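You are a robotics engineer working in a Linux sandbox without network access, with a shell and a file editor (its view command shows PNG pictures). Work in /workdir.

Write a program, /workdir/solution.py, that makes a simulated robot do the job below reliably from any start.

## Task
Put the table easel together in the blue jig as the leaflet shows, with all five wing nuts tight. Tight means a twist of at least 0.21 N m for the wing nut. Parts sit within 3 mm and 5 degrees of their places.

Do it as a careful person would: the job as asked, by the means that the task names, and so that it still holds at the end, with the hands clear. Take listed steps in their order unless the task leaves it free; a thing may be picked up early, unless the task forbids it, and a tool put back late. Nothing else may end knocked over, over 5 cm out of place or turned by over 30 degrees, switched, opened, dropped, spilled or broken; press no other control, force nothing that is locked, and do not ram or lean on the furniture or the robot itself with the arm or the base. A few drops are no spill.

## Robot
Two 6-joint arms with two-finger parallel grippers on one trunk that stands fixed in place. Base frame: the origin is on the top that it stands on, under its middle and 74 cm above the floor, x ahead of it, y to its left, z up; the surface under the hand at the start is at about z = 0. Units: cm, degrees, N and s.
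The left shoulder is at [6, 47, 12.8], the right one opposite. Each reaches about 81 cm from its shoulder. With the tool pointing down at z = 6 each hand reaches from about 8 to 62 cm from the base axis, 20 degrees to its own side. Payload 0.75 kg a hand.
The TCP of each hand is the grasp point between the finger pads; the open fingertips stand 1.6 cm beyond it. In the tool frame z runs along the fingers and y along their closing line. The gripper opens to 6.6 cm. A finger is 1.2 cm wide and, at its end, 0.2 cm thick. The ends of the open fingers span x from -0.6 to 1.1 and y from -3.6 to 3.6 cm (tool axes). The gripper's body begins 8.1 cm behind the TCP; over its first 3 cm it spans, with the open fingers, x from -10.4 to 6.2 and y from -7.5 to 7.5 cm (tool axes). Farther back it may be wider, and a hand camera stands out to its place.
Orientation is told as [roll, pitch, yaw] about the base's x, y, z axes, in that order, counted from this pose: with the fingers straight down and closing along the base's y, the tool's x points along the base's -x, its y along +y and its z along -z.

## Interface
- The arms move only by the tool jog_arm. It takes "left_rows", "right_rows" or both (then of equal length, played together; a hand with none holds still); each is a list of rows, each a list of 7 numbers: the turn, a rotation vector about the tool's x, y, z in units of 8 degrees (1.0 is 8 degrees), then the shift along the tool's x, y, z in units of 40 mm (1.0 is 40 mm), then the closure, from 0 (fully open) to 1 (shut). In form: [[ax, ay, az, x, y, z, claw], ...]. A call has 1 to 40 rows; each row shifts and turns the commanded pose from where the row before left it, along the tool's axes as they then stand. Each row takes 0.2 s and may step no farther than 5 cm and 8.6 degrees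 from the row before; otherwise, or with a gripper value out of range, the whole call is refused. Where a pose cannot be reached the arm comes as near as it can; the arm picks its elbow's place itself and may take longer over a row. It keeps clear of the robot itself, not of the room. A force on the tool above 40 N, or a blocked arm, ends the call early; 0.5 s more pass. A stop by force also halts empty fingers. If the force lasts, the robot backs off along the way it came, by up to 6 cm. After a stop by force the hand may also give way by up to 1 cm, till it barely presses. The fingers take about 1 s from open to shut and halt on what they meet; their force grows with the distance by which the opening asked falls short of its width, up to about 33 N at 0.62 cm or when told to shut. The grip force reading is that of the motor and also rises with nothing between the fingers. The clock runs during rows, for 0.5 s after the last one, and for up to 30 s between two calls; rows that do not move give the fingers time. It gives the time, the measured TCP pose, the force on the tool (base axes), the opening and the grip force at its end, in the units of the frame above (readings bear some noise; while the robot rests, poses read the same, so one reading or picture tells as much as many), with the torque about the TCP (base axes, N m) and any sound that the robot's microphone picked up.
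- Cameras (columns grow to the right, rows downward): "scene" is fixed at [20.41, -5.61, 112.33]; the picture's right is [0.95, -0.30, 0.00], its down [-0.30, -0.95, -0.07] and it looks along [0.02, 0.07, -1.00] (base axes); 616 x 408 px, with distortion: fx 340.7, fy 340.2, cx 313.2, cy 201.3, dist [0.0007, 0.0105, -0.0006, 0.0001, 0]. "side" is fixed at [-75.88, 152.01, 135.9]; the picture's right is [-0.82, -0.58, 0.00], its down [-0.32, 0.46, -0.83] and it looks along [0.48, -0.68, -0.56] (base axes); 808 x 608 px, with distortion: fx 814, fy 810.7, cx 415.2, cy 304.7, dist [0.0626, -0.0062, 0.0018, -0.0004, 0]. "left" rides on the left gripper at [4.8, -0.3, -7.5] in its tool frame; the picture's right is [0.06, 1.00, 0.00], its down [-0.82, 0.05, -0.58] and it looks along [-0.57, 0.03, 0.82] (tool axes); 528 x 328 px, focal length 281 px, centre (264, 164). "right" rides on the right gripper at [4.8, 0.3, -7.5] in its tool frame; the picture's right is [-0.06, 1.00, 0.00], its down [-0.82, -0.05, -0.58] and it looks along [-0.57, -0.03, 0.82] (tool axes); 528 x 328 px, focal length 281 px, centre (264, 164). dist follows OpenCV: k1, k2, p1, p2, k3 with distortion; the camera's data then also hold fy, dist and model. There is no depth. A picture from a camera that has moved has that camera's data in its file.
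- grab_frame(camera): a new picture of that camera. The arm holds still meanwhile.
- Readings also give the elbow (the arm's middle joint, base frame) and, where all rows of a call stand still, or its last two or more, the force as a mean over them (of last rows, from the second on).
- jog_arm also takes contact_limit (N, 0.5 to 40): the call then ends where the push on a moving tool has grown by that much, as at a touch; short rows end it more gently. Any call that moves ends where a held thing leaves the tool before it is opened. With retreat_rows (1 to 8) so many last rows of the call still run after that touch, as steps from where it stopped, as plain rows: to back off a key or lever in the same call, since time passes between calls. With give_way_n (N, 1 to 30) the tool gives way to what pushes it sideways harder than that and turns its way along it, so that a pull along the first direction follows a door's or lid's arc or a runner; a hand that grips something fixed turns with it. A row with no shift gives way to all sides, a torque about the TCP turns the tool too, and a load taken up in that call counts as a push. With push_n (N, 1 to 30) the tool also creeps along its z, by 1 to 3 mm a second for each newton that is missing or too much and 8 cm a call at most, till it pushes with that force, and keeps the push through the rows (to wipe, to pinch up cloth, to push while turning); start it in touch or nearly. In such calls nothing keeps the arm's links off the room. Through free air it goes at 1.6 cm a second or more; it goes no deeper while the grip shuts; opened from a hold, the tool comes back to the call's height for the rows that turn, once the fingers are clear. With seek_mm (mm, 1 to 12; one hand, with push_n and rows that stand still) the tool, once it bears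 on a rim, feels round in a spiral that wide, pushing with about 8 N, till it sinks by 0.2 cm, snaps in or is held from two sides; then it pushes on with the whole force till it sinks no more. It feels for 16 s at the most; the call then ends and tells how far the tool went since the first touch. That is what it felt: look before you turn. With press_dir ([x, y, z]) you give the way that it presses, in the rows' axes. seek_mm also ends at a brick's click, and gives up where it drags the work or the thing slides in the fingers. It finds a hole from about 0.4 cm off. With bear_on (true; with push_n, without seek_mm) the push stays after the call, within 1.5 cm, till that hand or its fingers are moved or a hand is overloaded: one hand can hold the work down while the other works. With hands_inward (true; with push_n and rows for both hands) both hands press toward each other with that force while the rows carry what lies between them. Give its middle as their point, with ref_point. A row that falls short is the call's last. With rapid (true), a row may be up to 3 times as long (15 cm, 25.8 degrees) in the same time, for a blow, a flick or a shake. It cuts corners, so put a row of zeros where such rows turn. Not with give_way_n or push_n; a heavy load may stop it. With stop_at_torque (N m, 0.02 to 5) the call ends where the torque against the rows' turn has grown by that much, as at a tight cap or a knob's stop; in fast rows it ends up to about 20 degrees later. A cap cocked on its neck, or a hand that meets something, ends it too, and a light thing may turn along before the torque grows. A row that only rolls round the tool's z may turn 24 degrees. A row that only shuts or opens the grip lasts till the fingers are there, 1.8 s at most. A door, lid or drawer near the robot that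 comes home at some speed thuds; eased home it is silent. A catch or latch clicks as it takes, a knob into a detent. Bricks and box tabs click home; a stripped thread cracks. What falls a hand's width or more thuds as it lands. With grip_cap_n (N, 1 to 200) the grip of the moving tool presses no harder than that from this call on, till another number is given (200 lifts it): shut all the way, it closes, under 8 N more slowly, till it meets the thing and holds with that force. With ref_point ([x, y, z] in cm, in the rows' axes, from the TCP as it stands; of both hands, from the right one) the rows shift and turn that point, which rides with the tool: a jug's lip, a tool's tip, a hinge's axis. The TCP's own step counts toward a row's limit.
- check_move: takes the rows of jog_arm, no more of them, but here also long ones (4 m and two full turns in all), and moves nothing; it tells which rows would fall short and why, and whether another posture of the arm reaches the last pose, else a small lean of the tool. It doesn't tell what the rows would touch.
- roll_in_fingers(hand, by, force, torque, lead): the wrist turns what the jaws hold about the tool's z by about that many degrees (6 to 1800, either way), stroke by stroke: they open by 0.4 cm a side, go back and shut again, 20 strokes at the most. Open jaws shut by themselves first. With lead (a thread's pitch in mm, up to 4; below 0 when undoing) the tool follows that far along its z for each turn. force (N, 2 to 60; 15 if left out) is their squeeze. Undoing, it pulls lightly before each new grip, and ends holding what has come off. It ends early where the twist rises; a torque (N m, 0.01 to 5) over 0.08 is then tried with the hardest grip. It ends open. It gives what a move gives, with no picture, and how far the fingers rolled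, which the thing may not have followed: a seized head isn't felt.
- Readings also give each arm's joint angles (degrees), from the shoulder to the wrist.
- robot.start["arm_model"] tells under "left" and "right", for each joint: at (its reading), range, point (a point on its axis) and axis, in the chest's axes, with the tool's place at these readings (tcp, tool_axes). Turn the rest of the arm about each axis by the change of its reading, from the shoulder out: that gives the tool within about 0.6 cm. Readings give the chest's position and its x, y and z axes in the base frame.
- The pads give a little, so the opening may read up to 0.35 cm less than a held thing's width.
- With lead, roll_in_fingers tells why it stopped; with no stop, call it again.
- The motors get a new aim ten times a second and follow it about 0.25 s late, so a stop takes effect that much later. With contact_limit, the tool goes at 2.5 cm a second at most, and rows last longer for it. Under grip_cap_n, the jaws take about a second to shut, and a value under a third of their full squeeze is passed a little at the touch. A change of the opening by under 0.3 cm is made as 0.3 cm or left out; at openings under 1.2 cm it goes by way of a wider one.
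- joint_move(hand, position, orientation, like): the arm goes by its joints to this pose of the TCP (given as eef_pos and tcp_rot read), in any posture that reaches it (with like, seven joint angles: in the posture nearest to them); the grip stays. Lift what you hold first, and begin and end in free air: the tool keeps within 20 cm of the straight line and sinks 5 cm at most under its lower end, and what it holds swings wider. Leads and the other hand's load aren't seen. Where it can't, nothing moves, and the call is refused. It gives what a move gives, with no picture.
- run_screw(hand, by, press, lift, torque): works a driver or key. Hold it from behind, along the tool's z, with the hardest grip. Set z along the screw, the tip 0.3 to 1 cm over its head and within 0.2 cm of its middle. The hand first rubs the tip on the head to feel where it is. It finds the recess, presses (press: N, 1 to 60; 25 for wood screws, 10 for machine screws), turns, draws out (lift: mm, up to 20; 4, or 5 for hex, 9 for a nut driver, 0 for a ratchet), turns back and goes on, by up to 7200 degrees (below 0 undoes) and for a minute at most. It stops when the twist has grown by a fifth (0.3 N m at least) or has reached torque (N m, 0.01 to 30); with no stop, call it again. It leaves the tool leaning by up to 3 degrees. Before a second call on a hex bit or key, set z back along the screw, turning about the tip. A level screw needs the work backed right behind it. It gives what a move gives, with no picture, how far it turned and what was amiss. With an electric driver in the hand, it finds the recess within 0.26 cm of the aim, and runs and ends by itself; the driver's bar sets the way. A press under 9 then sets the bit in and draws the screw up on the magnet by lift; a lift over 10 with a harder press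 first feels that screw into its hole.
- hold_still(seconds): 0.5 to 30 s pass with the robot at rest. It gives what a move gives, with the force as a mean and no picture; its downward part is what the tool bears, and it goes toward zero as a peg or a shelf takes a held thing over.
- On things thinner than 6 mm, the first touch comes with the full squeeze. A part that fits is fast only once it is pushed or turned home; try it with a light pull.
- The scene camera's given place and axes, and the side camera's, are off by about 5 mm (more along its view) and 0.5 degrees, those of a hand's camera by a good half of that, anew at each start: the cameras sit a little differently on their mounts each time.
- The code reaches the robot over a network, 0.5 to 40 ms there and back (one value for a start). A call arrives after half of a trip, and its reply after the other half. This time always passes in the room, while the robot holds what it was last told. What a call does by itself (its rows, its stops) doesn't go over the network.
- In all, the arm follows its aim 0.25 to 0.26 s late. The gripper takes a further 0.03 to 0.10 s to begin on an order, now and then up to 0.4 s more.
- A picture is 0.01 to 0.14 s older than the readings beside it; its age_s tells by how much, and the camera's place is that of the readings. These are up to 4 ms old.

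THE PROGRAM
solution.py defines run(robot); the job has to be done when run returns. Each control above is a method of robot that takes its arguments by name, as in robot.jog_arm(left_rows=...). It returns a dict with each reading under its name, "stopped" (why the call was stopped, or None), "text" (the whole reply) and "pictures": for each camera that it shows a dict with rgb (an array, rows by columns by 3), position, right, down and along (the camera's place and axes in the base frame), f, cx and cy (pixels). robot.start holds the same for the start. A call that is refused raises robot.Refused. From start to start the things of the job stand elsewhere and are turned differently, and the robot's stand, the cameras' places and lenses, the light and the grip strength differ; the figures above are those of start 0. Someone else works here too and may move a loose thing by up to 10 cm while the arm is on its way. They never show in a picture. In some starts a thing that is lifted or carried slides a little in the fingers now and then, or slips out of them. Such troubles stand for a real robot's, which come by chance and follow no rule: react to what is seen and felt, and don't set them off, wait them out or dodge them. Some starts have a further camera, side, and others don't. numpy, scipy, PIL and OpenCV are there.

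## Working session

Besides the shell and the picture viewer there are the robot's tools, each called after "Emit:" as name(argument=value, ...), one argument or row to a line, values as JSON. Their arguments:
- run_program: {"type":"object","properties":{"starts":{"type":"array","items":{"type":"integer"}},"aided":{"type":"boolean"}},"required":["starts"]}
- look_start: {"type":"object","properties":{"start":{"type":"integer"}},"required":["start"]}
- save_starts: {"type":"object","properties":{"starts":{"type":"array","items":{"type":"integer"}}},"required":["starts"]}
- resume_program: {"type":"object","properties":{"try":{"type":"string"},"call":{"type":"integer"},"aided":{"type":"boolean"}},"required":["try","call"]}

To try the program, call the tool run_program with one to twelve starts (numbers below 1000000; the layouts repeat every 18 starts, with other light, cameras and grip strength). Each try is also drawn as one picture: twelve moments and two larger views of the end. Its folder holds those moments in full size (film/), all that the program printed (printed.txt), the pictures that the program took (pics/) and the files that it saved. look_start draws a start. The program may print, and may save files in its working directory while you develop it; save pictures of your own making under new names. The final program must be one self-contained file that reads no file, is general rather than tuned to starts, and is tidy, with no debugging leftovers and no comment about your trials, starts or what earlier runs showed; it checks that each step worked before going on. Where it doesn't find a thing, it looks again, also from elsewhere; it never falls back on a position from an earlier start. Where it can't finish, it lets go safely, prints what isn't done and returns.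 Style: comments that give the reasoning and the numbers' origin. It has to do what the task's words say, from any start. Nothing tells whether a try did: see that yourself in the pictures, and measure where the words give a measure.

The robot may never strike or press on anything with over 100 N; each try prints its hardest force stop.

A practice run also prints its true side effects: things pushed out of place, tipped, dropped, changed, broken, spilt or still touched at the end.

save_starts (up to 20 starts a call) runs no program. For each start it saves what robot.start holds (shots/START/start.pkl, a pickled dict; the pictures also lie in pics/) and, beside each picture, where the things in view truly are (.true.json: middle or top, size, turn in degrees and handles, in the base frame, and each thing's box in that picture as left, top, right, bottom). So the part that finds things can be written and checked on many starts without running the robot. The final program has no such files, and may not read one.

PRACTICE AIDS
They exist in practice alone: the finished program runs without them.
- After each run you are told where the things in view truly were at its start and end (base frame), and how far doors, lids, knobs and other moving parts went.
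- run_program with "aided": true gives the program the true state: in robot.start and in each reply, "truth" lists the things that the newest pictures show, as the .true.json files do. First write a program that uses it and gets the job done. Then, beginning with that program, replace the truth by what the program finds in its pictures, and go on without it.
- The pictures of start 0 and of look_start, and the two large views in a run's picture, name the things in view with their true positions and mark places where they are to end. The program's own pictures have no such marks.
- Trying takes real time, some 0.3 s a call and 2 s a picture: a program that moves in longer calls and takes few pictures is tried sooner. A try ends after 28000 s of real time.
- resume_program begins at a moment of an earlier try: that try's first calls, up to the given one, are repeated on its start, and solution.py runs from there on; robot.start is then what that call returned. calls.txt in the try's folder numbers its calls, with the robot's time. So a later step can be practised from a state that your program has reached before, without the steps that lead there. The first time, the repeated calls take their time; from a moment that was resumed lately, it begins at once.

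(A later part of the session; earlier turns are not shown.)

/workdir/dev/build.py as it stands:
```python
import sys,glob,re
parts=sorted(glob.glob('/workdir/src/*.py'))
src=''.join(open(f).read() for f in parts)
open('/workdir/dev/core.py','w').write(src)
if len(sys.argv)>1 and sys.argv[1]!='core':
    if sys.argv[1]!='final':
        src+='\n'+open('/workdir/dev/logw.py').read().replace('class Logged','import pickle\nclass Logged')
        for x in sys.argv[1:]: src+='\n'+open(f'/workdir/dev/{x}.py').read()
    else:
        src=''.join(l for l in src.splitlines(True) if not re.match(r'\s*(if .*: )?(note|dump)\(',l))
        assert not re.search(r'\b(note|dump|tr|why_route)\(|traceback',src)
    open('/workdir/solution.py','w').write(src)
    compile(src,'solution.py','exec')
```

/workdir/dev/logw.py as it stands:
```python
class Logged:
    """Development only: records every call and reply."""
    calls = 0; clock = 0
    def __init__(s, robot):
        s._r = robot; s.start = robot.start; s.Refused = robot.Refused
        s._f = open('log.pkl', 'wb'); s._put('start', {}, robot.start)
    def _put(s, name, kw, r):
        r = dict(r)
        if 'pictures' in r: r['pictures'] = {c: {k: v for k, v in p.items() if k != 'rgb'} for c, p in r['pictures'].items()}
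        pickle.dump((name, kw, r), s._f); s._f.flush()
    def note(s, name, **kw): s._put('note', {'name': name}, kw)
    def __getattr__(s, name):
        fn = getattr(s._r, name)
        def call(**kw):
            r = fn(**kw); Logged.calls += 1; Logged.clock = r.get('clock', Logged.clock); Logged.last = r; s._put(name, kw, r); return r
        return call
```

```bash
cd /workdir; cat src/20_shapes.py; cat src/70_job.py
```

```text
# ------------------------------------------------------------------ shapes
# Every thing is a set of convex solids, each of one material. Sizes were
# measured by fitting these models to hand-camera pictures from many sides.

TABLE, WOOD, BLUE, GREY, BLACK, BRASS, STEEL, HOLE = range(8)
COLOURS = [(105, 115, 92), (205, 160, 105), (75, 100, 130), (95, 85, 85),
           (40, 38, 38), (150, 105, 30), (140, 140, 140), (45, 30, 20)]


class Solid:
    """A convex solid: its faces as planes, and points along its edges.

    An edge point is a row of place, tangent, the two faces' normals, and a
    flag for the shallow edges of round things, which show only in outline."""

    def __init__(self, corners, material, step=0.35, shallow=25):
        corners = np.array(corners, float)
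        hull = ConvexHull(corners)
        self.material = material
        self.corners = corners[hull.vertices]
        self.middle = self.corners.mean(0)
        self.radius = norm(self.corners - self.middle).max()
        self.planes = hull.equations[np.unique(np.round(hull.equations, 4) + 0.0, axis=0, return_index=True)[1]]
        edges = []
        for face, (ends, neighbours) in enumerate(zip(hull.simplices, hull.neighbors)):
            for k, other in enumerate(neighbours):
                n1, n2 = hull.equations[face, :3], hull.equations[other, :3]
                if other > face and n1 @ n2 < 0.9999:
                    a, b = corners[ends[k - 1]], corners[ends[k - 2]]
                    n = max(1, round(norm(b - a) / step))
                    edges += [[*(a + (b - a) * (i + 0.5) / n), *unit(b - a), *n1, *n2, n1 @ n2 > np.cos(shallow * DEG)]
                              for i in range(n)]
        self.edges = np.array(edges, float)

    def depth_along(self, eye, rays):
        """Where each ray from the eye enters the solid; infinite for those that miss."""
        slope = rays @ self.planes[:, :3].T
        t = -(self.planes[:, :3] @ eye + self.planes[:, 3]) / np.where(slope == 0, 1e-9, slope)
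        enter, leave = np.where(slope < 0, t, 0).max(1), np.where(slope >= 0, t, np.inf).min(1)
        return np.where(leave - enter > 0.03, enter, np.inf)

    def distance(self, points):
        """How far outside the solid the points lie (a little short of it off edges); negative inside."""
        return (points @ self.planes[:, :3].T + self.planes[:, 3]).max(-1)


class Shape:
    """Solids, and round holes given as (x, z of the mouth, radius, +1 or -1 as it faces up or down)."""

    def __init__(self, solids, holes=()):
        self.solids = solids
        a = np.arange(12) * 30 * DEG
        c, s, o = np.cos(a), np.sin(a), np.zeros(12)
        rims = [np.stack([x + r * c, r * s, z + o, -s, c, o, o, o, up + o, o, o, up + o, o], 1)
                for x, z, r, up in holes]
        self.edges = np.vstack([solid.edges for solid in solids] + rims)
        self.owner = np.concatenate([np.full(len(solid.edges), k) for k, solid in enumerate(solids)]
                                    + [np.full(12, -1)] * len(rims))
        self.material = np.array([solid.material for solid in solids] + [HOLE])[self.owner]
        self.corners = np.vstack([solid.corners for solid in solids])
        self.middle = (self.corners.min(0) + self.corners.max(0)) / 2
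        self.radius = norm(self.corners - self.middle).max()


def box(xs, ys, zs):
    return [(x, y, z) for x in xs for y in ys for z in zs]


def disc(x, z, r, n=16):
    return [(x + r * np.cos(a), r * np.sin(a), z) for a in np.arange(n) * 2 * np.pi / n]


def peg(x, foot, length, r, material=STEEL):
    top = foot + length
    return Solid(disc(x, foot, r) + disc(x, top - 0.1, r) + disc(x, top, r - 0.1), material)


def bar(half_length, half_width, height, bevel=0.2):
    """A rail's wood, with its rounded long edges."""
    xs = -half_length, half_length
    return Solid(box(xs, (-half_width, half_width), (bevel, height - bevel))
                 + box(xs, (bevel - half_width, half_width - bevel), (0, height)), WOOD, shallow=50)


def through(x, thickness, r):
    return [(x, thickness, r, 1), (x, 0, r, -1)]


# The jig's x runs from the ledge's seat to the head rail's; the origin is
# under the middle of its plate.
PLATE, RISER = 1.6, 3.8              # heights of the two seats
LEDGE_X, HEAD_X = -9.0, 9.0
LEDGE_HEIGHT, RAIL_HEIGHT = 3.4, 1.2
LEDGE_STUD, HEAD_STUD = 9.2, 6.0     # the outer studs' distance from the middle
STUD, LONG_STUD, DOWEL = 1.9, 2.5, 1.0
SLAT, LEAF = 1.1, 0.3                # thickness of legs and mast, and of the prop's brass leaf
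BOARD, STAND = 1.1, (9, -6, 1.9)      # the boards' thickness; the top of the washer's stand on the rail board
OPEN = 6.6


def jig_shape():
    def guide(xs, ys, z):
        xs, ys = sorted(xs), sorted(ys)
        return Solid(box(xs, ys, (z, z + 0.7))
                     + box((xs[0] + 0.2, xs[1] - 0.2), (ys[0] + 0.2, ys[1] - 0.2), (z + 0.9,)), WOOD)

    solids = [Solid(box((-15, 15), (-13.5, 13.5), (0.15, PLATE)), BLUE, 0.6),
              Solid(box((HEAD_X - 2.4, HEAD_X + 2.4), (-9.5, 9.5), (PLATE, RISER)), WOOD)]
    for x, z, half_width, half_length in ((HEAD_X, RISER, 1.14, 8.1), (LEDGE_X, PLATE, 1.04, 11.08)):
        for s in (1, -1):
            cheek = s * (half_length - 3.55), s * (half_length - 0.55)
            solids += [guide((x + t * half_width, x + t * (half_width + 1.12)), cheek, z) for t in (1, -1)]
            solids.append(guide((x - 1.2, x + 1.2), (s * half_length, s * (half_length + 1.12)), z))
    return Shape(solids)


NUT_BODY, WING_TIP = 0.68, (1.6, 1.22)      # the body's height and radius; a wing's outermost point
WASHER, WASHER_RADIUS = 0.3, 0.9


def nut_shape():
    wing = [(0.43, 0.79), (0.72, 0.15), (1.45, 0.7), WING_TIP, (1.48, 1.75), (0.93, 1.76)]
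    solids = [Solid(disc(0, 0, NUT_BODY, 20) + disc(0, NUT_BODY, NUT_BODY, 20), BRASS, 0.2)]
    solids += [Solid([(s * x, y, z) for x, z in wing for y in (-0.12, 0.12)], BRASS, 0.2) for s in (1, -1)]
    return Shape(solids, through(0, NUT_BODY, 0.23))


# One finger in the tool frame, its y counted from the pad: a tapering blade and a round knuckle.
TIP, TIP_X = 1.67, 0.33              # a fingertip's edge lies this far along the tool's z; its middle, along x
FINGERTIP = box((TIP_X - 0.48, TIP_X + 0.48), (0.01, 0.25), (TIP,))
MID_BLADE = box((-1.95, 1.79), (0.51, 2.44), (-3.27,))
BLADE = FINGERTIP + box((2.04,), (0.6, 3.0), (-4.5,)) + box((-2.95, 1.0), (0.78, 3.6), (-6,))
KNUCKLE = [(x, y, z) for y in (0.65, 2.6) for x, z in
           ((1.9, -3.9), (2.4, -4.3), (2.6, -4.8), (2.6, -5.4), (2.3, -5.8), (1.5, -6.6), (1.0, -4.3), (0, -7))]


def lower_blade():
    """Points all over the lowest 5 cm of a finger, for checking what it would touch."""
    tip, root = np.array(FINGERTIP), np.array(MID_BLADE)
    rings = np.concatenate([tip + share * (root - tip) for share in (0, 0.1, 0.2, 0.35, 0.5, 0.75, 1)])
    rings = rings.reshape(-1, 2, 2, 3)
    return np.vstack([rings[:, 0] + share * (rings[:, 1] - rings[:, 0]) for share in np.linspace(0, 1, 5)]).reshape(-1, 3)


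LOWER_BLADE = lower_blade()


def both_fingers(points, opening):
    points = np.array(points) + Y * opening / 2
    return np.vstack([points, points * (1, -1, 1)])


def finger_shape(opening):
    return Shape([Solid(corners, BLACK, 5) for piece in (BLADE, KNUCKLE) for corners in np.split(both_fingers(piece, opening), 2)])


def blade_outline():
    """The straight part of the open fingers' outline, which shows where the camera sits on the hand."""
    solids = [Solid(corners, BLACK, 0.15) for corners in np.split(both_fingers(FINGERTIP + MID_BLADE, OPEN), 2)]
    for solid in solids:
        solid.edges = solid.edges[solid.edges[:, 2] > -2.2]
        solid.edges[:, 12] = 1
    return Shape(solids)


# Rails run along their own x, studs up. Slats have their origin under the
# hole that goes on the head rail, and reach along -x to the ledge.
LEG_HOLE, MAST_HOLE, BORE = -18.28, -18.0, 0.35
SHAPES = {
    "jig": jig_shape(),
    "head rail": Shape([bar(8, 1.1, RAIL_HEIGHT), peg(0, RAIL_HEIGHT, LONG_STUD, 0.25)]
                       + [peg(x, RAIL_HEIGHT, STUD, 0.25) for x in (-HEAD_STUD, HEAD_STUD)]),
    "ledge": Shape([bar(11, 1, LEDGE_HEIGHT), peg(0, LEDGE_HEIGHT, DOWEL, 0.28, WOOD)]
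                   + [peg(x, LEDGE_HEIGHT, STUD, 0.25) for x in (-LEDGE_STUD, LEDGE_STUD)]),
    "leg": Shape([Solid(box((-22.92, 2.2), (-1, 1), (0, SLAT)), WOOD), Solid(box((-23.88, -22.92), (-1, 1), (0, SLAT)), BLACK)],
                 through(0, SLAT, BORE) + through(LEG_HOLE, SLAT, BORE)),
    "mast": Shape([Solid(box((-19.3, 5.3), (-1.1, 1.1), (0, SLAT)), WOOD),
                   Solid(box((5.3, 5.9), (-1.1, 1.1), (0, SLAT)) + box((6.9,), (-0.12, 0.12), (0.2, 1)), BRASS)],
                  through(0, SLAT, BORE) + through(MAST_HOLE, SLAT, BORE)),
    "prop": Shape([Solid(box((-22.2, -3.2), (-0.9, 0.9), (0, 0.9)), WOOD),
                   Solid(box((-23.15, -22.2), (-0.9, 0.9), (0, 0.9)), BLACK),
                   Solid(box((-3.1, 1), (-1, 1), (0, LEAF)), BRASS)], through(0, LEAF, 0.31)),
    "washer": Shape([Solid(disc(0, 0, WASHER_RADIUS, 24) + disc(0, WASHER, WASHER_RADIUS, 24), STEEL, 0.2)],
                    through(0, WASHER, 0.3)),
    "nut": nut_shape(),
    "lump": Shape([Solid(disc(0, 0, 1.5) + disc(0, 1.6, 1.5), BRASS)]),      # what may be a nut, seen from afar
    "rail board": Shape([Solid(box((-14, 14), (-11.5, 11.5), (0, BOARD)), GREY, 0.6)]
                        + [Solid(box((7.5, 10.5), (y - 0.15, y + 0.15), (BOARD, STAND[2])), WOOD) for y in (-6.45, -5.55)]),
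    "leg board": Shape([Solid(box((-15.5, 15.5), (-11.5, 11.5), (0, BOARD)), GREY, 0.6)]),
}


class Thing:
    def __init__(self, kind, T, shape=None):
        self.kind, self.T, self.shape = kind, T, shape or SHAPES[kind]

    @property
    def middle(self):
        return app(self.T, self.shape.middle)

    @property
    def corners(self):
        return app(self.T, self.shape.corners)

    def distance(self, points):
        own = app(inv(self.T), points)
        return np.min([solid.distance(own) for solid in self.shape.solids], 0)


class Relief:
    """The height of whatever lies on each spot of the table."""
    LOW, CELL, CELLS = np.array([-15, -75]), 0.2, np.array([500, 750])

    def __init__(self, things):
        self.maps = {0: np.zeros(self.CELLS, np.float32)}
        solids = [app(thing.T, solid.corners) for thing in things for solid in thing.shape.solids]
        for corners in sorted(solids, key=lambda corners: corners[:, 2].max()):
            cells = (corners[:, :2] - self.LOW)[:, ::-1] / self.CELL * 8
            cv2.fillConvexPoly(self.maps[0], cv2.convexHull(cells.astype(np.int32)), corners[:, 2].max(), shift=3)

    def under(self, points, reach=0):
        """The greatest height within reach of each point; with a negative reach, the least."""
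        if reach not in self.maps:
            around = cv2.getStructuringElement(cv2.MORPH_ELLIPSE, (2 * round(abs(reach) / self.CELL) + 1,) * 2)
            self.maps[reach] = (cv2.dilate if reach > 0 else cv2.erode)(self.maps[0], around)
        cells = np.clip(np.round((points[..., :2] - self.LOW) / self.CELL), 0, self.CELLS - 1).astype(int)
        return self.maps[reach][cells[..., 0], cells[..., 1]]

    def headroom(self, points, reach=0):
        """How far the points could sink before one of them touches."""
        return (points[..., 2] - self.under(points, reach)).min(-1)

# ------------------------------------------------------------------ the job

# With the fingers as a fork round its wings, a nut trails the wrist by LAG. Each stroke ends near the wrist's limit.
LAG, STROKE_END = 30 * DEG, 165 * DEG
FORK, PAST_WINGS = 1.5, 4.4      # openings: just wider than a nut's body, and clear of its wing tips
TIGHT = 0.4                      # N m as read: the 0.21 asked, plus the wrist's friction and as much again as margin
ENTERS, TRAVEL = 0.2, 0.6        # a nut sinks this far over its stud before the thread takes, and then has this far to go
ADVANCE = 0.05                   # a stroke makes half a turn, and the pitch is 1 mm
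TRIES, MISHAPS = 7, 18           # how often one step is tried, and how many mishaps the whole job may have


class Job(Hands):
    def __init__(self, robot):
        super().__init__(robot)
        self.begun = set()       # the studs on which a nut has been let go
        self.troubles = 0

    def stud(self, kind, side):
        """The foot of a rail's peg: side is 1 for the left one, 0 for the middle one and -1 for the right one."""
        rail = next(thing for thing in self.built if thing.kind == kind)
        spacing, height = (LEDGE_STUD, LEDGE_HEIGHT) if kind == "ledge" else (HEAD_STUD, RAIL_HEIGHT)
        return app(rail.T, (side * spacing * np.sign(rail.T[:3, 0] @ self.jig.T[:3, 1]), 0, height))

    # -------------------------------------------------------------- checking

    def measure(self, arm, kind, seat, mapped=None):
        """The part at or near a seat (a pose in the jig's frame), measured against the jig from two sides; or None."""
        part, long, views = Thing(kind, self.jig.T @ seat), kind in LONG_PARTS, []
        self.use(arm).gape, whim = OPEN, next(arm.whims) * (self.troubles > 0)
        self.loose.append(part)
        try:
            for s in (-1, 1):
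                point = app(part.T, part.shape.middle + X * s * 0.6 * part.shape.radius * long)
                views.append(arm.glance(point, 20, arm.bearing(point) + s * 35 * DEG + whim, 10, row=80) if long else
                             arm.glance(point, 16, arm.bearing(point) + s * 45 * DEG + whim, -12, row=130, floor=12))
        finally:
            self.forget(part)
        self.align(views, [part])
        # A nut may stand at any turn and anywhere up its stud, and the prop may have swung about its own.
        starts = ([level(0, 0, z, yaw) for z in (0, TRAVEL / 2, TRAVEL) for yaw in AROUND / 2] if kind == "nut" else
                  [level(0, 0, 0, yaw * DEG) for yaw in (range(-30, 31, 3) if kind == "prop" else (0,))])
        doubt = (0.2, 0.2, 0.3, 1, 2, 1) if long else (0.06, 0.06, 0.2, 2, 2, 10 if kind == "nut" else 0.1)
        parts = [Thing(kind, self.jig.T @ seat @ start) for start in starts]
        scores = [Fit([(view, part) for view in views], self.world(mapped), doubt, (10, 6, 4, 3, 2, 2)[not long:]).score for part in parts]
        part = parts[np.argmax(scores)]
        note("measured", part, views[0], score=max(scores), gap=gap(part.T, self.jig.T @ seat), second=dump(views[1]), tr=tr(part.kind, part.middle))
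        return part if max(scores) > (0.5 if kind == "nut" else 0.4) else None

    def inspect(self, arm, kind, seat):
        """Count the part just let go as built if it is in its seat: the 3 mm allowed, and 1 mm for the measuring.

        Heights are measured less surely, but a long part that has missed its seat lies 7 mm too high at one end."""
        part = self.measure(arm, kind, seat)
        T, length = self.jig.T @ seat, SHAPES[kind].corners[:, 0]
        ends = np.outer([length.min(), length.max()], X) * (kind in LONG_PARTS)
        allowed = (0.4, 0.4, 0.55) if kind in LONG_PARTS else 0.33
        if not part or norm((app(part.T, ends) - app(T, ends)) / allowed).max() > 1:
            self.loose += [part] if part and kind in LONG_PARTS else []
            raise Trouble(f"the {kind} is not in its seat")
        self.loose = [thing for thing in self.loose if norm(thing.middle - part.middle) > 2]
        self.built.append(part if kind == "nut" else Thing(kind, T))
        self.part = self.taken_at = None

    # -------------------------------------------------------------- laying in

    def build(self, kind, goals, depth):
        self.fetch(kind, goals)
        arm, seat = self.hold.arm, inv(self.jig.T) @ self.hold.goal
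        # The fingers may reach below a washer; it then drops the rest of the way down its stud.
        drop = max(0, 0.1 - app(self.hold.G, FINGERTIP)[:, 2].min()) if kind == "washer" else 0
        self.set_down(raised(seat, drop), depth - drop)
        self.let_go(4)
        self.inspect(arm, kind, seat)

    def rail(self, kind):
        x, z = (LEDGE_X, PLATE) if kind == "ledge" else (HEAD_X, RISER)
        self.build(kind, [self.jig.T @ level(x, 0, z, s * 90 * DEG) for s in (1, -1)], 0.9)

    def slat_seat(self, kind, side):
        head, foot = self.stud("head rail", side), self.stud("ledge", side)
        return raised(level(*head, heading(head - foot)), SLAT * (kind == "prop"))

    def slat(self, kind, side):
        self.build(kind, [self.slat_seat(kind, side)], (STUD if side else LONG_STUD) - SLAT * (kind == "prop"))

    def washer(self):
        point = self.stud("head rail", 0) + Z * (SLAT + LEAF)
        self.build("washer", [level(*point, yaw) for yaw in np.arange(24) * 15 * DEG], LONG_STUD - SLAT - LEAF)

    # -------------------------------------------------------------- screwing

    def twist(self, arm):
        """The torque with which the tool's turning is resisted."""
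        return -arm.torque @ arm.T[:3, 2]

    def stroke(self, arm, T):
        """Turn the nut on with the fork kept at T. Gives whether it got tight."""
        for _ in range(4):
            stopped = arm.play(arm.aiming(T) + arm.rolling(STROKE_END), stop_at_torque=0.15)
            # A fork that has pinched the wings for a moment ends the call as if it had lost them.
            if (stopped and "left the tool" not in stopped) or self.twist(arm) > 0.15:
                for _ in range(6):
                    if self.twist(arm) < TIGHT and arm.wrist + 6 * DEG < HIGHEST[5] - 2 * DEG:
                        arm.play(arm.aiming(T) + arm.rolling(arm.wrist + 6 * DEG, 3.1 * DEG) + arm.gripping(arm.gape))
            if self.twist(arm) > TIGHT or arm.wrist > STROKE_END - 10 * DEG:
                break
        return self.twist(arm) > TIGHT

    def swing_back(self, arm, T, angle, lead):
        """Open the fingers, roll back to this angle and get them centred over T. Gives the aim's sideways lead, improved.

        Rolling shakes the joints loose, so that here the arm rests within a few millimetres of its aim,
        though at a long reach up to 0.9 cm below it. The open fingertips of a leaning hand sweep lower still."""
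        axis = T[:3, 2]
        above = moved(T, -axis * (0.7 + 0.04 * (180 - tilt(T))))
        for k in range(5):
            shake = arm.rolling if k else lambda _: []
            arm.play(arm.gripping(PAST_WINGS) + arm.aiming(moved(above, lead)) + shake(angle + 45 * DEG) + arm.rolling(angle))
            off = np.cross(np.cross(axis, (T - arm.T)[:3, 3]), axis)
            lead = np.clip(lead + 0.4 * off, -0.7, 0.7)
            if k: note("settle", k=k, off=off, lead=lead)
            # The pads reach only 0.35 cm past the wrist's axis on their short side.
            if norm(off) < 0.22 + 0.04 * k:
                return lead
        raise Trouble("the hand does not stay over the nut")

    def screw(self, arm, seat, undo):
        """Run the nut that stands between the fingers on its stud tight, half a turn at a time; or undo it by one stroke."""
        lean, lead = 180 - tilt(arm.T), np.zeros(3)
        wings = arm.wrist + heading(self.part.T[:3, 0] @ arm.as_true(arm.aim)[:3, :3])
        to_go = np.clip(self.part.T[2, 3] - seat[2, 3], 0, TRAVEL)
        # With the fingertips on the seat's level, the wrist's axis is to meet the stud's 0.6 cm above them.
        R = self.jig.T[:3, :3].T @ arm.T[:3, :3]
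        work = pose(seat[:3, 3] + 0.6 * Z - (TIP - 0.6) * R[:, 2], R)
        for k in range(round(to_go / ADVANCE) + 8):
            if k < 2 or k % 3 == 0:
                seen = self.sighted(work, arm.see())
            # The fingertips keep beside the nut's body, which centres the fork, and well above what it clamps.
            T = raised(seen, 0.35 + max(0, to_go - k * ADVANCE) / 2 + 0.012 * lean)
            earliest = (-15 if undo else -100) * DEG
            start = (wings - earliest) % np.pi + earliest
            lead = self.swing_back(arm, T, start, lead)
            note("stroke", k=k, off=(T - arm.T)[:3, 3], lead=lead, seen=seen[:3, 3], start=start / DEG, tr=tr("wing nut", T[:3, 3]))
            arm.play(arm.aiming(moved(T, lead)) + arm.gripping(FORK))
            if arm.opening > FORK + 0.4:
                wings += np.pi / 2       # the pads have met the wings' tips
            elif undo:
                arm.play(arm.rolling(start - 140 * DEG))
                return
            elif self.stroke(arm, moved(T, lead)):
                note("tight", k=k, M=self.twist(arm), off=(T - arm.T)[:3, 3], op=arm.opening, lean=lean)
                return
            elif norm((T - arm.T)[:2, 3]) > 0.8:
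                raise Trouble("the fork has slipped off the nut")
            else:
                wings = max(start, arm.wrist - LAG)
        raise Trouble("the nut does not get tight")

    def set_on(self, goals):
        """Fetch a nut, set it on its stud and start its thread. Gives the arm."""
        self.fetch("nut", goals)
        arm, G = self.hold.arm, self.hold.G
        self.set_down(inv(self.jig.T) @ self.hold.goal, ENTERS)
        # The thread takes within 10 degrees. Turned much farther in a firm grip, the nut would drag the jig about.
        arm.play(arm.rolling(min(arm.wrist + 40 * DEG, STROKE_END + 5 * DEG), 10 * DEG), stop_at_torque=0.15)
        self.part.T, self.hold = arm.T @ inv(G), None
        # With the press taken off first, the hand does not drop as the fingers open.
        arm.play(arm.aiming(arm.T) + arm.gripping(FORK))
        return arm

    def straddle(self, holds, goals, opening, meet):
        """Bring open fingers down round something that is built in, in the best of the holds. Gives the arm."""
        hold = cheapest(self.delivers(self.with_arms(holds), np.array(goals), 0, 2.5))
        if not hold:
            raise Trouble("no hand reaches that far")
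        arm, T = self.use(hold.arm), inv(self.jig.T) @ hold.goal @ hold.G
        arm.gape = opening
        arm.travel(raised(self.jig.T @ T, 3.5), CARRY + 3)
        if arm.sink(self.sighted(T, arm.see()), meet) > 0.4:
            raise Trouble(f"the fingers do not get down beside the {self.part.kind}")
        return arm

    def nut(self, rail, side, undo=False):
        stack = SLAT if side else SLAT + LEAF + WASHER
        point = self.stud(rail, side) + Z * stack
        seat = inv(self.jig.T) @ level(*point)
        self.built = [thing for thing in self.built if thing.kind != "nut" or norm(thing.middle - point) > 3]
        self.part = self.measure(self.onlooker(point), "nut", seat) if (rail, side) in self.begun else None
        goals = [self.jig.T @ seat @ level(0, 0, TRAVEL, yaw) for yaw in np.arange(24) * 15 * DEG]
        arm = self.straddle(seating_holds("nut"), goals, PAST_WINGS, 1.7) if self.part else self.set_on(goals)
        self.begun.add((rail, side))
        self.taken_at = None
        self.screw(arm, seat, undo)
        arm.grip(PAST_WINGS)
        arm.withdraw(4)
        self.inspect(arm, "nut", seat)

    def astray(self, prop):
        """Measure by what angles the prop's leg stands up from the mast and lies off its line."""
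        seat = inv(self.jig.T) @ self.slat_seat("prop", 0)
        seen = self.measure(self.onlooker(prop.middle), "prop", seat, prop)
        if not seen:
            raise Trouble("the prop is not to be seen on its stud")
        self.part, prop.T = prop, seen.T
        return -seen.T[2, 0], abs(gap(prop.T, self.jig.T @ seat)[5])

    def straighten(self, prop, swing):
        """Close the fingers over the prop's place, which swings it back. Open, they leave it 2.4 cm to either side."""
        holds = holds_across("prop", (-np.clip(1.8 / np.tan(swing), 4.5, 12),), (0, np.pi), (0, -10, 10, -20))
        arm = self.straddle(holds, [self.slat_seat("prop", 0)], OPEN, 0.8)
        arm.grip(WIDTH["prop"])
        note("squeezed", op=arm.opening, F=arm.force, tr=tr("prop", prop.middle, 30), jig=tr("jig", prop.middle, 30))
        arm.grip(OPEN)
        arm.withdraw(4)
        prop.T = self.slat_seat("prop", 0)

    def fold(self, prop):
        """Press the prop's leg down on the mast with shut fingers, for its stiff hinge stays where it was pushed."""
        holds = holds_across("prop", (-13,), (0, np.pi), (0, -10, 10, -20))
        prop.T = self.slat_seat("prop", 0)
        # A hold has the fingertips 0.65 cm below the leg's top.
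        self.straddle(holds, [raised(prop.T, 0.6)], 0, 1.5).withdraw(4)
        note("folded", tr=tr("prop leg", prop.middle, 30))

    def middle_nut(self):
        """The prop hangs on this stud alone. A finger may swing it aside, and the tight nut would lock it so."""
        prop = next(thing for thing in self.built if thing.kind == "prop")
        for _ in range(3):
            self.nut("head rail", 0)
            rise, swing = self.astray(prop)
            note("astray", rise=rise / DEG, swing=swing / DEG, tr=tr("prop leg", prop.middle, 30))
            if rise > 1.2 * DEG:
                self.fold(prop)
            if swing < 3 * DEG:
                return
            self.nut("head rail", 0, undo=True)
            self.part = prop
            self.straighten(prop, swing)
        raise Trouble("the prop does not come straight")

    # -------------------------------------------------------------- all in all

    def steps(self):
        """Getting to know the bench, then the leaflet's steps in their order."""
        return [("calibrating the right arm", self.calibrate, self.right),
                ("looking over the right side", self.survey, self.right, "rail board", ("ledge", "head rail")),
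                ("calibrating the left arm", self.calibrate, self.left),
                ("looking over the left side", self.survey, self.left, "leg board", ("leg", "mast", "prop")),
                ("the ledge", self.rail, "ledge"), ("the head rail", self.rail, "head rail"),
                ("the right leg", self.slat, "leg", -1), ("the left leg", self.slat, "leg", 1),
                ("the mast", self.slat, "mast", 0), ("the prop", self.slat, "prop", 0), ("the washer", self.washer),
                ("the ledge's right nut", self.nut, "ledge", -1), ("the head rail's right nut", self.nut, "head rail", -1),
                ("the middle nut", self.middle_nut), ("the ledge's left nut", self.nut, "ledge", 1),
                ("the head rail's left nut", self.nut, "head rail", 1)]

    def attempt(self, name, step, *arguments):
        """Do a step, and after a mishap look again and do it anew. Gives whether it is done."""
        for attempt in range(TRIES):
            try:
                if attempt and step not in (self.calibrate, self.survey):
                    self.recover()
                step(*arguments)
                return True
            except Exception as trouble:      # a picture that defeats the sums is a mishap like any other
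                note("TROUBLE", step=name, why=str(trouble)[:110] if isinstance(trouble, Trouble) else traceback.format_exc(limit=-3))
                print(f"Trouble with {name}: {trouble}.")
                self.troubles += 1
                if self.troubles > MISHAPS:
                    break
        return False

    def stand_clear(self):
        """Put down what is held, and take both hands away from the work."""
        for action in (self.put_back, self.free_hands, lambda: self.use(None)):
            try:
                action()
            except Trouble as trouble:
                print(f"Trouble while standing clear: {trouble}.")


def run(robot):
    job = Job(robot)
    left = job.steps()
    while left and job.attempt(*left[0]):
        left.pop(0)
    job.stand_clear()
    print("Not done: " + ", ".join(step[0] for step in left) + "." if left else "The easel is together, with all five nuts tight.")
```

```bash
cd /workdir; python dev/build.py core; cd dev; python t48.py; cat dry.py; cat e7.py; cat d.py; grep -n "" ../runs/035_start198/notes.txt | grep -n "TROUBLE\|shift\|plan\|pushing\|laid" | tail -30 | cut -c1-260
```

```text
[[  0.02   0.45   0.89  17.16]
 [  1.    -0.02  -0.01 -38.32]
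 [  0.01   0.89  -0.45   0.91]
 [  0.     0.     0.     1.  ]] [ 17.94 -38.33   0.52] [ 0.01 -0.5   0.15 -0.22 -1.85  1.85] [ 0.    0.   -0.18] [('rail board', array([ 32.87, -34.13,  -0.03])), ('leg board', array([33.04, 34.25, -0.  ])), ('nut', array([ 17.16, -38.32,   0.91]))]
1692
Counter({('fingers', np.True_): 1186, ('fingers', False): 345, ('wall', np.True_): 91, ('foot', np.True_): 37, ('joint2', np.True_): 10, ('wall', False): 9, ('joint5', np.True_): 8, ('foot', False): 6})
None
[31.24 -1.71]
"""offline planning check with true layouts"""
import os,sys,json,pickle,time
os.environ['OMP_NUM_THREADS']='1'; os.chdir('/tmp')
exec(open('/workdir/dev/core.py').read()); exec(open('/workdir/dev/logw.py').read()); exec(open('/workdir/dev/d.py').read())
cv2.setNumThreads(1)
OUT=[]
def note(what,part=None,view=None,fit=None,**kw):
    if what=='plan': OUT.append(f"{part.kind[:3]}:{kw['arm'][0]}{kw['cost']:.1f}/{kw['lean']:.0f}")
    elif what=='shift': OUT.append(f"({kw['arm'][0]}{kw['cost']:.1f} w{kw['w']:.1f} {kw['lean']:.0f}>{kw['then']:.0f} r{kw['rest']:.0f}@{kw['to'][0]:.0f},{kw['to'][1]:.0f})")
    elif what=='route': OUT.append(f"!{kw['faults']}{kw['why']}")
def make(n):
    class Rb: start=pickle.load(open(f'/workdir/shots/{n}/start.pkl','rb'))
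    b=Job(Rb); T=layout_truth(n)
    j=[t for t in T if t['name']=='easel jig'][0]; b.jig=Thing('jig',level(*j['centre'][:2],0)); b.room.jig=b.jig.T[:2,3]
    th=true_things(T,b.jig.T); b.boards=[t for t in th if 'board' in t.kind]; b.loose=[t for t in th if 'board' not in t.kind]
    for t in b.loose:
        if t.kind=='washer': t.T=level(*t.T[:3,3],heading((bd:=[x for x in b.boards if x.kind=='rail board'][0]).T[:3,0])); bd.T=moved(bd.T,(t.middle-app(bd.T,STAND))*(1,1,0))
        if t.kind=='nut': t.T=raised(t.T,-Relief(b.boards).headroom(t.corners))
    return b
def one(n):
    b=make(n); t0=time.time(); OUT.clear()
    def locate(kind,avoid):
        P=[t for t in b.loose if t.kind==kind]
        if not P: raise KeyError(kind)
        return min(P,key=lambda t:norm(t.middle-b.jig.middle)+100*sum(norm(t.middle-p)<2 for p in avoid))
    for a in b.arms:
        def follow(aims,a=a): a.aim=a.read=aims[-1]
        a.follow=follow; a.play=lambda *a,**k:None
    def pick(part,hold):
        a=b.use(hold.arm); a.gape=hold.opening; a.travel(raised(part.T@hold.G,4.5),CARRY+3); b.forget(part); b.hold=hold; a.gape=0
    def lay(goal):
        b.carry(raised(goal,2)); p=b.part; p.T=goal; b.loose.append(p)
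        if tilt(goal)<45: p.T=level(*p.T[:2,3],p.corners[:,2].min(),heading(p.T[:3,0]))
        elif p.kind=='nut':
            z=p.corners[:,2].min(); p.T=level(*p.T[:3,3],heading(p.T[:3,0]))@pose(R=turn(X*115*DEG*np.sign(goal[2,1]))); p.T=raised(p.T,z-p.corners[:,2].min())
    def push(part,arm,T,way): OUT.append(f'PUSH{way.round(1)}lean{180-tilt(T):.0f}'); part.T=moved(part.T,way*.7)
    def inspect(arm,kind,seat): b.part.T=b.jig.T@seat; b.built.append(b.part)
    b.locate=locate; b.pick=pick; b.lay=lay; b.examine=lambda p:p; b.locate_washer=lambda:b.part; b.set_down=lambda s,d:b.carry(raised(b.jig.T@s,d+2.6)); b.let_go=lambda l:None; b.inspect=inspect; b.screw=lambda *a:0; b.swing=lambda p:0; b.push=push
    for name,step,*args in b.steps()[4:]:
        try: step(*args)
        except (Trouble,KeyError) as e:
            OUT.append(f'<<{e}>>')
            if b.part in b.loose: OUT.append(str(b.part.middle.round(1))+f't{tilt(b.part.T):.0f}'); b.forget(b.part)
    return f'{n} '+' '.join(OUT)+f' {time.time()-t0:.0f}s'
if __name__=='__main__':
    from multiprocessing import Pool
    for s in Pool(2).imap(one,[int(x) for x in sys.argv[1:]] or range(18)): print(s,flush=True)
CAP=3300
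class Enough(BaseException): pass
_play=Arm.play
def _capped(s,*a,**k):
    if Logged.clock>CAP: raise Enough()
    return _play(s,*a,**k)
Arm.play=_capped
def main(b,robot): rest(b,-4)
def rest(b,first):
    n=int(os.getcwd().split('start')[-1].split('_')[0])
    if n%9==0:
        old=Job.stroke; count=[0]
        def stroke(*a,**k):
            count[0]+=1
            if count[0]==(2 if n%2 else 6): raise Trouble('practice: break off')
            return old(*a,**k)
        Job.stroke=stroke
    if n%6==1:
        old2=Job.middle_nut; done=[]
        def middle_nut(b):
            if not done:
                done.append(1); prop=next(t for t in b.built if t.kind=='prop')
                b.straighten(prop,9*DEG,off=9*DEG); prop.T=b.slat_seat('prop',0); b.part=None
            old2(b)
        Job.middle_nut=middle_nut
    for k,(name,step,*args) in enumerate(b.steps(),-4):
        if k<first: continue
        if not b.attempt(name,step,*args):
            note('GAVE UP',step=name); b.put_back(); b.free_hands()
            if k<7 or b.troubles>MISHAPS: break
        elif k>=-1: checkpoint(b,str(k+1))
    b.stand_clear()
import os,time,traceback
np.set_printoptions(precision=2,suppress=True,linewidth=220)
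_notes=open('notes.txt','w'); _B=[None]; _n=[0]
NAME={'picture ledge':'ledge','head rail':'head rail','easel leg':'leg','easel mast':'mast','hinged prop':'prop','thick washer':'washer','wing nut':'nut','rail board':'rail board','leg board':'leg board','easel jig':'jig'}
def _fmt(k,v):
    if isinstance(v,np.ndarray) and v.shape==(6,): v=np.r_[v[:3],v[3:]/DEG]
    if isinstance(v,np.ndarray): return k+'='+','.join(f'{x:.2f}' for x in v.ravel())
    return f'{k}={v:.2f}' if isinstance(v,float) else f'{k}={v}'
def dump(view,part=None):
    _n[0]+=1; W=_B[0].world(part)+([part] if part else [])
    pickle.dump((cv2.imencode('.png',view.rgb)[1],view.opening,view.T,view.tool,view.f,view.centre,[(t.kind,t.T,t is part) for t in W],view.cast),open(f'v{_n[0]:03d}.pkl','wb')); return f'#{_n[0]}'
def note(what,part=None,view=None,fit=None,**kw):
    s=f'[{Logged.calls}|{Logged.clock:.0f}s] {what} '+(part.kind+' ' if part else '')
    if fit is not None: s+=f'{fit.score:.2f}/{fit.count} '
    if view is not None: s+=dump(view,part)+' '
    _notes.write(s+' '.join(_fmt(k,v) for k,v in kw.items())+'\n'); _notes.flush()
def true_things(truth,jigT):
    j=[t for t in truth if t['name']=='easel jig'][0]; C=jigT@inv(level(*j['centre'][:2],0,(j['yaw']+90)*DEG)); out=[]
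    for t in truth:
        k=NAME.get(t['name'])
        if not k or k=='jig': continue
        yaw=(t['yaw']+(0 if k in('ledge','head rail','nut','washer') else 90))*DEG; R=turn(Z*yaw)
        if k=='nut' or t['tilt']>60: R=R@turn(X*t['tilt']*DEG)
        m=SHAPES[k].middle.copy()
        if k=='prop': m=np.array([-1.02,0,.4])
        if k=='rail board': m[2]=.95
        out.append(Thing(k,C@pose(np.array(t['centre'])-R@m,R)))
    return out
def layout_truth(n):
    import json,glob
    T={}
    for f in glob.glob(f'/workdir/shots/{n}/pics/000_*.true.json'):
        for t in json.load(open(f))['things']: T[t['name'],tuple(t['centre'])]=t
    if n==7:
        for t in pickle.load(open('/workdir/dev/truth7.pkl','rb')): T[t['name'],tuple(t['centre'])]=t
    if not any(k[0]=='easel jig' for k in T): T[0]=dict(name='easel jig',yaw=-90,tilt=0,centre=(35.5,-6.6,2) if n in(2,3,7,16) else (35.5,-1.6,2) if n in(4,13,15,17) else (25.5,-6.6,2) if n in(9,10,14) else (30.5,-1.6,2))
    return list(T.values())
def seed(b,robot):
    th=true_things(layout_truth(int(os.getcwd().split('start')[-1].split('_')[0])%18),b.jig.T)
    b.boards=[t for t in th if 'board' in t.kind]; b.loose=[t for t in th if 'board' not in t.kind]
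def checkpoint(b,name):
    st={k:v for k,v in b.__dict__.items() if k not in('arms','left','right','busy','room','part','hold')}
    st['_arms']={a.side:{k:v for k,v in a.__dict__.items() if k not in('robot','room')} for a in b.arms}; st['_busy']=[a.side for a in b.busy]; st['_room']=b.room.jig
    def enc(v):
        if isinstance(v,Thing): return ('Thing',id(v),v.kind,v.T)
        if isinstance(v,list): return [enc(x) for x in v]
        if isinstance(v,dict): return {k:enc(x) for k,x in v.items()}
        return v
    st['_n']=_n[0]
    pickle.dump(enc(st),open(f'ck_{name}.pkl','wb')); note('CHECKPOINT '+name)
def restore(b,path):
    seen={}
    def dec(v):
        if isinstance(v,tuple) and len(v)==4 and isinstance(v[0],str) and v[0]=='Thing': return seen.setdefault(v[1],Thing(v[2],v[3]))
        if isinstance(v,list): return [dec(x) for x in v]
        if isinstance(v,dict): return {k:dec(x) for k,x in v.items()}
        return v
    st=dec(pickle.load(open(path,'rb')))
    for a in b.arms: a.__dict__.update(st['_arms'][a.side])
    b.busy={a for a in b.arms if a.side in st['_busy']}; b.room.jig=st['_room']
    b.__dict__.update({k:v for k,v in st.items() if k[0]!='_'})
def run(robot):
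    import traceback
    if not {'left','right'}<=set(robot.start.get('pictures',{})): robot.start['pictures']=pickle.load(open('/workdir/shots/0/start.pkl','rb'))['pictures']
    robot=Logged(robot); b=_B[0]=Job(robot); t0=time.time()
    try: main(b,robot)
    except BaseException: _notes.write(traceback.format_exc(limit=-3))
    note('end',real=time.time()-t0)
def tr(name,near,r=3):
    for t in Logged.last.get('truth') or []:
        if name in(t['name'],NAME.get(t['name'])) and norm(np.array(t['centre'][:2])-near[:2])<r: return f"{t['centre']}y{t['yaw']}t{t['tilt']}".replace(' ','')
def nominal(b):
    for t in b.built:
        if t.kind in('ledge','head rail'):
            x,z=(LEDGE_X,PLATE) if t.kind=='ledge' else (HEAD_X,RISER); t.T=level(x,0,z,90*DEG)
    J=level(*b.jig.T[:2,3],0,heading(b.jig.T[:3,0])); old=b.jig.T; b.jig.T=J
    for t in b.built:
        if t.kind in('ledge','head rail'): t.T=J@t.T
    for t in b.built:
        if t.kind in('leg','mast','prop'): t.T=b.slat_seat(int(np.sign(round(app(inv(J),t.T[:3,3])[1]/4))),SLAT*(t.kind=='prop'))
def truth_now(b,kind):
    n=int(os.getcwd().split('start')[-1].split('_')[0])%18
    j=[t for t in layout_truth(n) if t['name']=='easel jig']
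    return [t for t in true_things(j+[t for t in Logged.last.get('truth') or [] if t['name']!='easel jig'],b.jig.T) if t.kind==kind]
def why_route(a,route,points):
    aims=np.array(a.course(route,3)); q=joints_of(a.side,aims); sw=app(a.as_true(aims),points); o=~a.room.open_at(sw)
    return f"q{np.flatnonzero(((q<LOWEST)|(q>HIGHEST)).any(0))} wall{sw[o][:1].round()} head{a.room.relief.headroom(sw,1).min():.1f}"
65:65:[360|456s] plan mast arm=left cost=0.00 at=-15.17,0.00,1.92 lean=0.16 then=0.00 rest=0.00 to=34.02,-1.69,5.55 w=2.20 open=4.00
92:92:[574|668s] plan prop arm=left cost=0.00 at=-9.67,0.00,1.92 lean=0.10 then=0.00 rest=0.00 to=29.14,-1.70,6.55 w=1.80 open=3.60
101:101:[631|739s] plan washer arm=right cost=0.16 at=0.19,0.00,1.47 lean=8.00 then=8.00 rest=0.00 to=40.22,-1.69,6.55 w=1.80 open=3.60
110:110:[686|806s] shift nut arm=right cost=2.42 at=-0.00,1.37,1.47 lean=30.00 then=53.02 rest=32.00 to=38.00,-28.00,2.18 w=3.20 open=5.00
113:113:[719|851s] laid nut short=0.13 pressed=0.26 opening=3.11 F=9.40
115:115:[725|864s] plan nut arm=right cost=0.00 at=0.10,0.00,1.67 lean=0.03 then=0.00 rest=0.00 to=22.23,-10.91,7.58 w=1.36 open=3.16
130:130:[794|963s] TROUBLE step=the ledge's right nut why=practice: break off
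145:145:[868|1095s] shift nut arm=right cost=0.81 at=0.27,-0.81,0.24 lean=0.00 then=0.00 rest=124.36 to=40.00,-32.00,1.98 w=3.13 open=4.93
148:148:[897|1136s] laid nut short=0.81 pressed=0.32 opening=1.18 F=13.50
150:150:[903|1148s] shift nut arm=right cost=2.11 at=0.07,-1.34,1.47 lean=25.00 then=55.15 rest=32.00 to=38.00,-32.00,2.18 w=3.20 open=5.00
153:153:[935|1193s] laid nut short=0.23 pressed=0.45 opening=3.11 F=9.80
155:155:[941|1206s] plan nut arm=right cost=0.00 at=-0.10,0.00,1.67 lean=1.23 then=0.00 rest=0.00 to=40.20,-7.21,7.58 w=1.36 open=3.16
179:179:[1043|1384s] TROUBLE step=the middle nut why=no hand can take the nut as it lies
182:182:[1055|1410s] shift nut arm=right cost=6.18 at=0.48,1.17,1.72 lean=30.00 then=30.00 rest=66.58 to=34.00,-42.00,2.04 w=2.76 open=3.96
185:185:[1090|1454s] laid nut short=0.14 pressed=0.24 opening=1.39 F=11.70
187:187:[1096|1466s] shift nut arm=right cost=2.34 at=0.00,1.37,1.48 lean=30.00 then=52.96 rest=32.00 to=34.00,-38.00,2.18 w=3.20 open=5.00
190:190:[1130|1510s] laid nut short=0.14 pressed=0.23 opening=3.09 F=8.90
192:192:[1136|1523s] plan nut arm=right cost=0.41 at=0.05,0.00,1.72 lean=4.03 then=4.00 rest=0.00 to=40.32,-1.21,8.18 w=1.36 open=3.16
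221:221:[1245|1709s] shift nut arm=right cost=4.29 at=0.03,-0.78,1.30 lean=0.00 then=0.00 rest=74.62 to=34.00,-42.00,1.96 w=1.97 open=3.77
224:224:[1284|1757s] laid nut short=0.01 pressed=0.00 opening=1.62 F=4.10
226:226:[1290|1769s] shift nut arm=right cost=2.33 at=0.00,1.37,1.47 lean=30.00 then=52.99 rest=32.00 to=34.00,-38.00,2.18 w=3.20 open=5.00
229:229:[1327|1818s] laid nut short=0.17 pressed=0.37 opening=3.11 F=12.50
231:231:[1333|1830s] plan nut arm=right cost=0.63 at=0.05,0.00,1.72 lean=3.99 then=4.00 rest=0.00 to=22.64,8.43,7.58 w=1.36 open=3.16
257:257:[1442|2019s] TROUBLE step=the head rail's left nut why=the left arm was stopped: out of reach
259:259:[1455|2044s] TROUBLE step=the head rail's left nut why=no hand can take the nut as it lies
262:262:[1467|2071s] TROUBLE step=the head rail's left nut why=no hand can take the nut as it lies
265:265:[1479|2098s] TROUBLE step=the head rail's left nut why=no hand can take the nut as it lies
268:268:[1491|2125s] TROUBLE step=the head rail's left nut why=no hand can take the nut as it lies
271:271:[1503|2153s] TROUBLE step=the head rail's left nut why=no hand can take the nut as it lies
274:274:[1515|2180s] TROUBLE step=the head rail's left nut why=no hand can take the nut as it lies<string>:58: DeprecationWarning: Pickle, copy, and deepcopy support will be removed from itertools in Python 3.14.
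```

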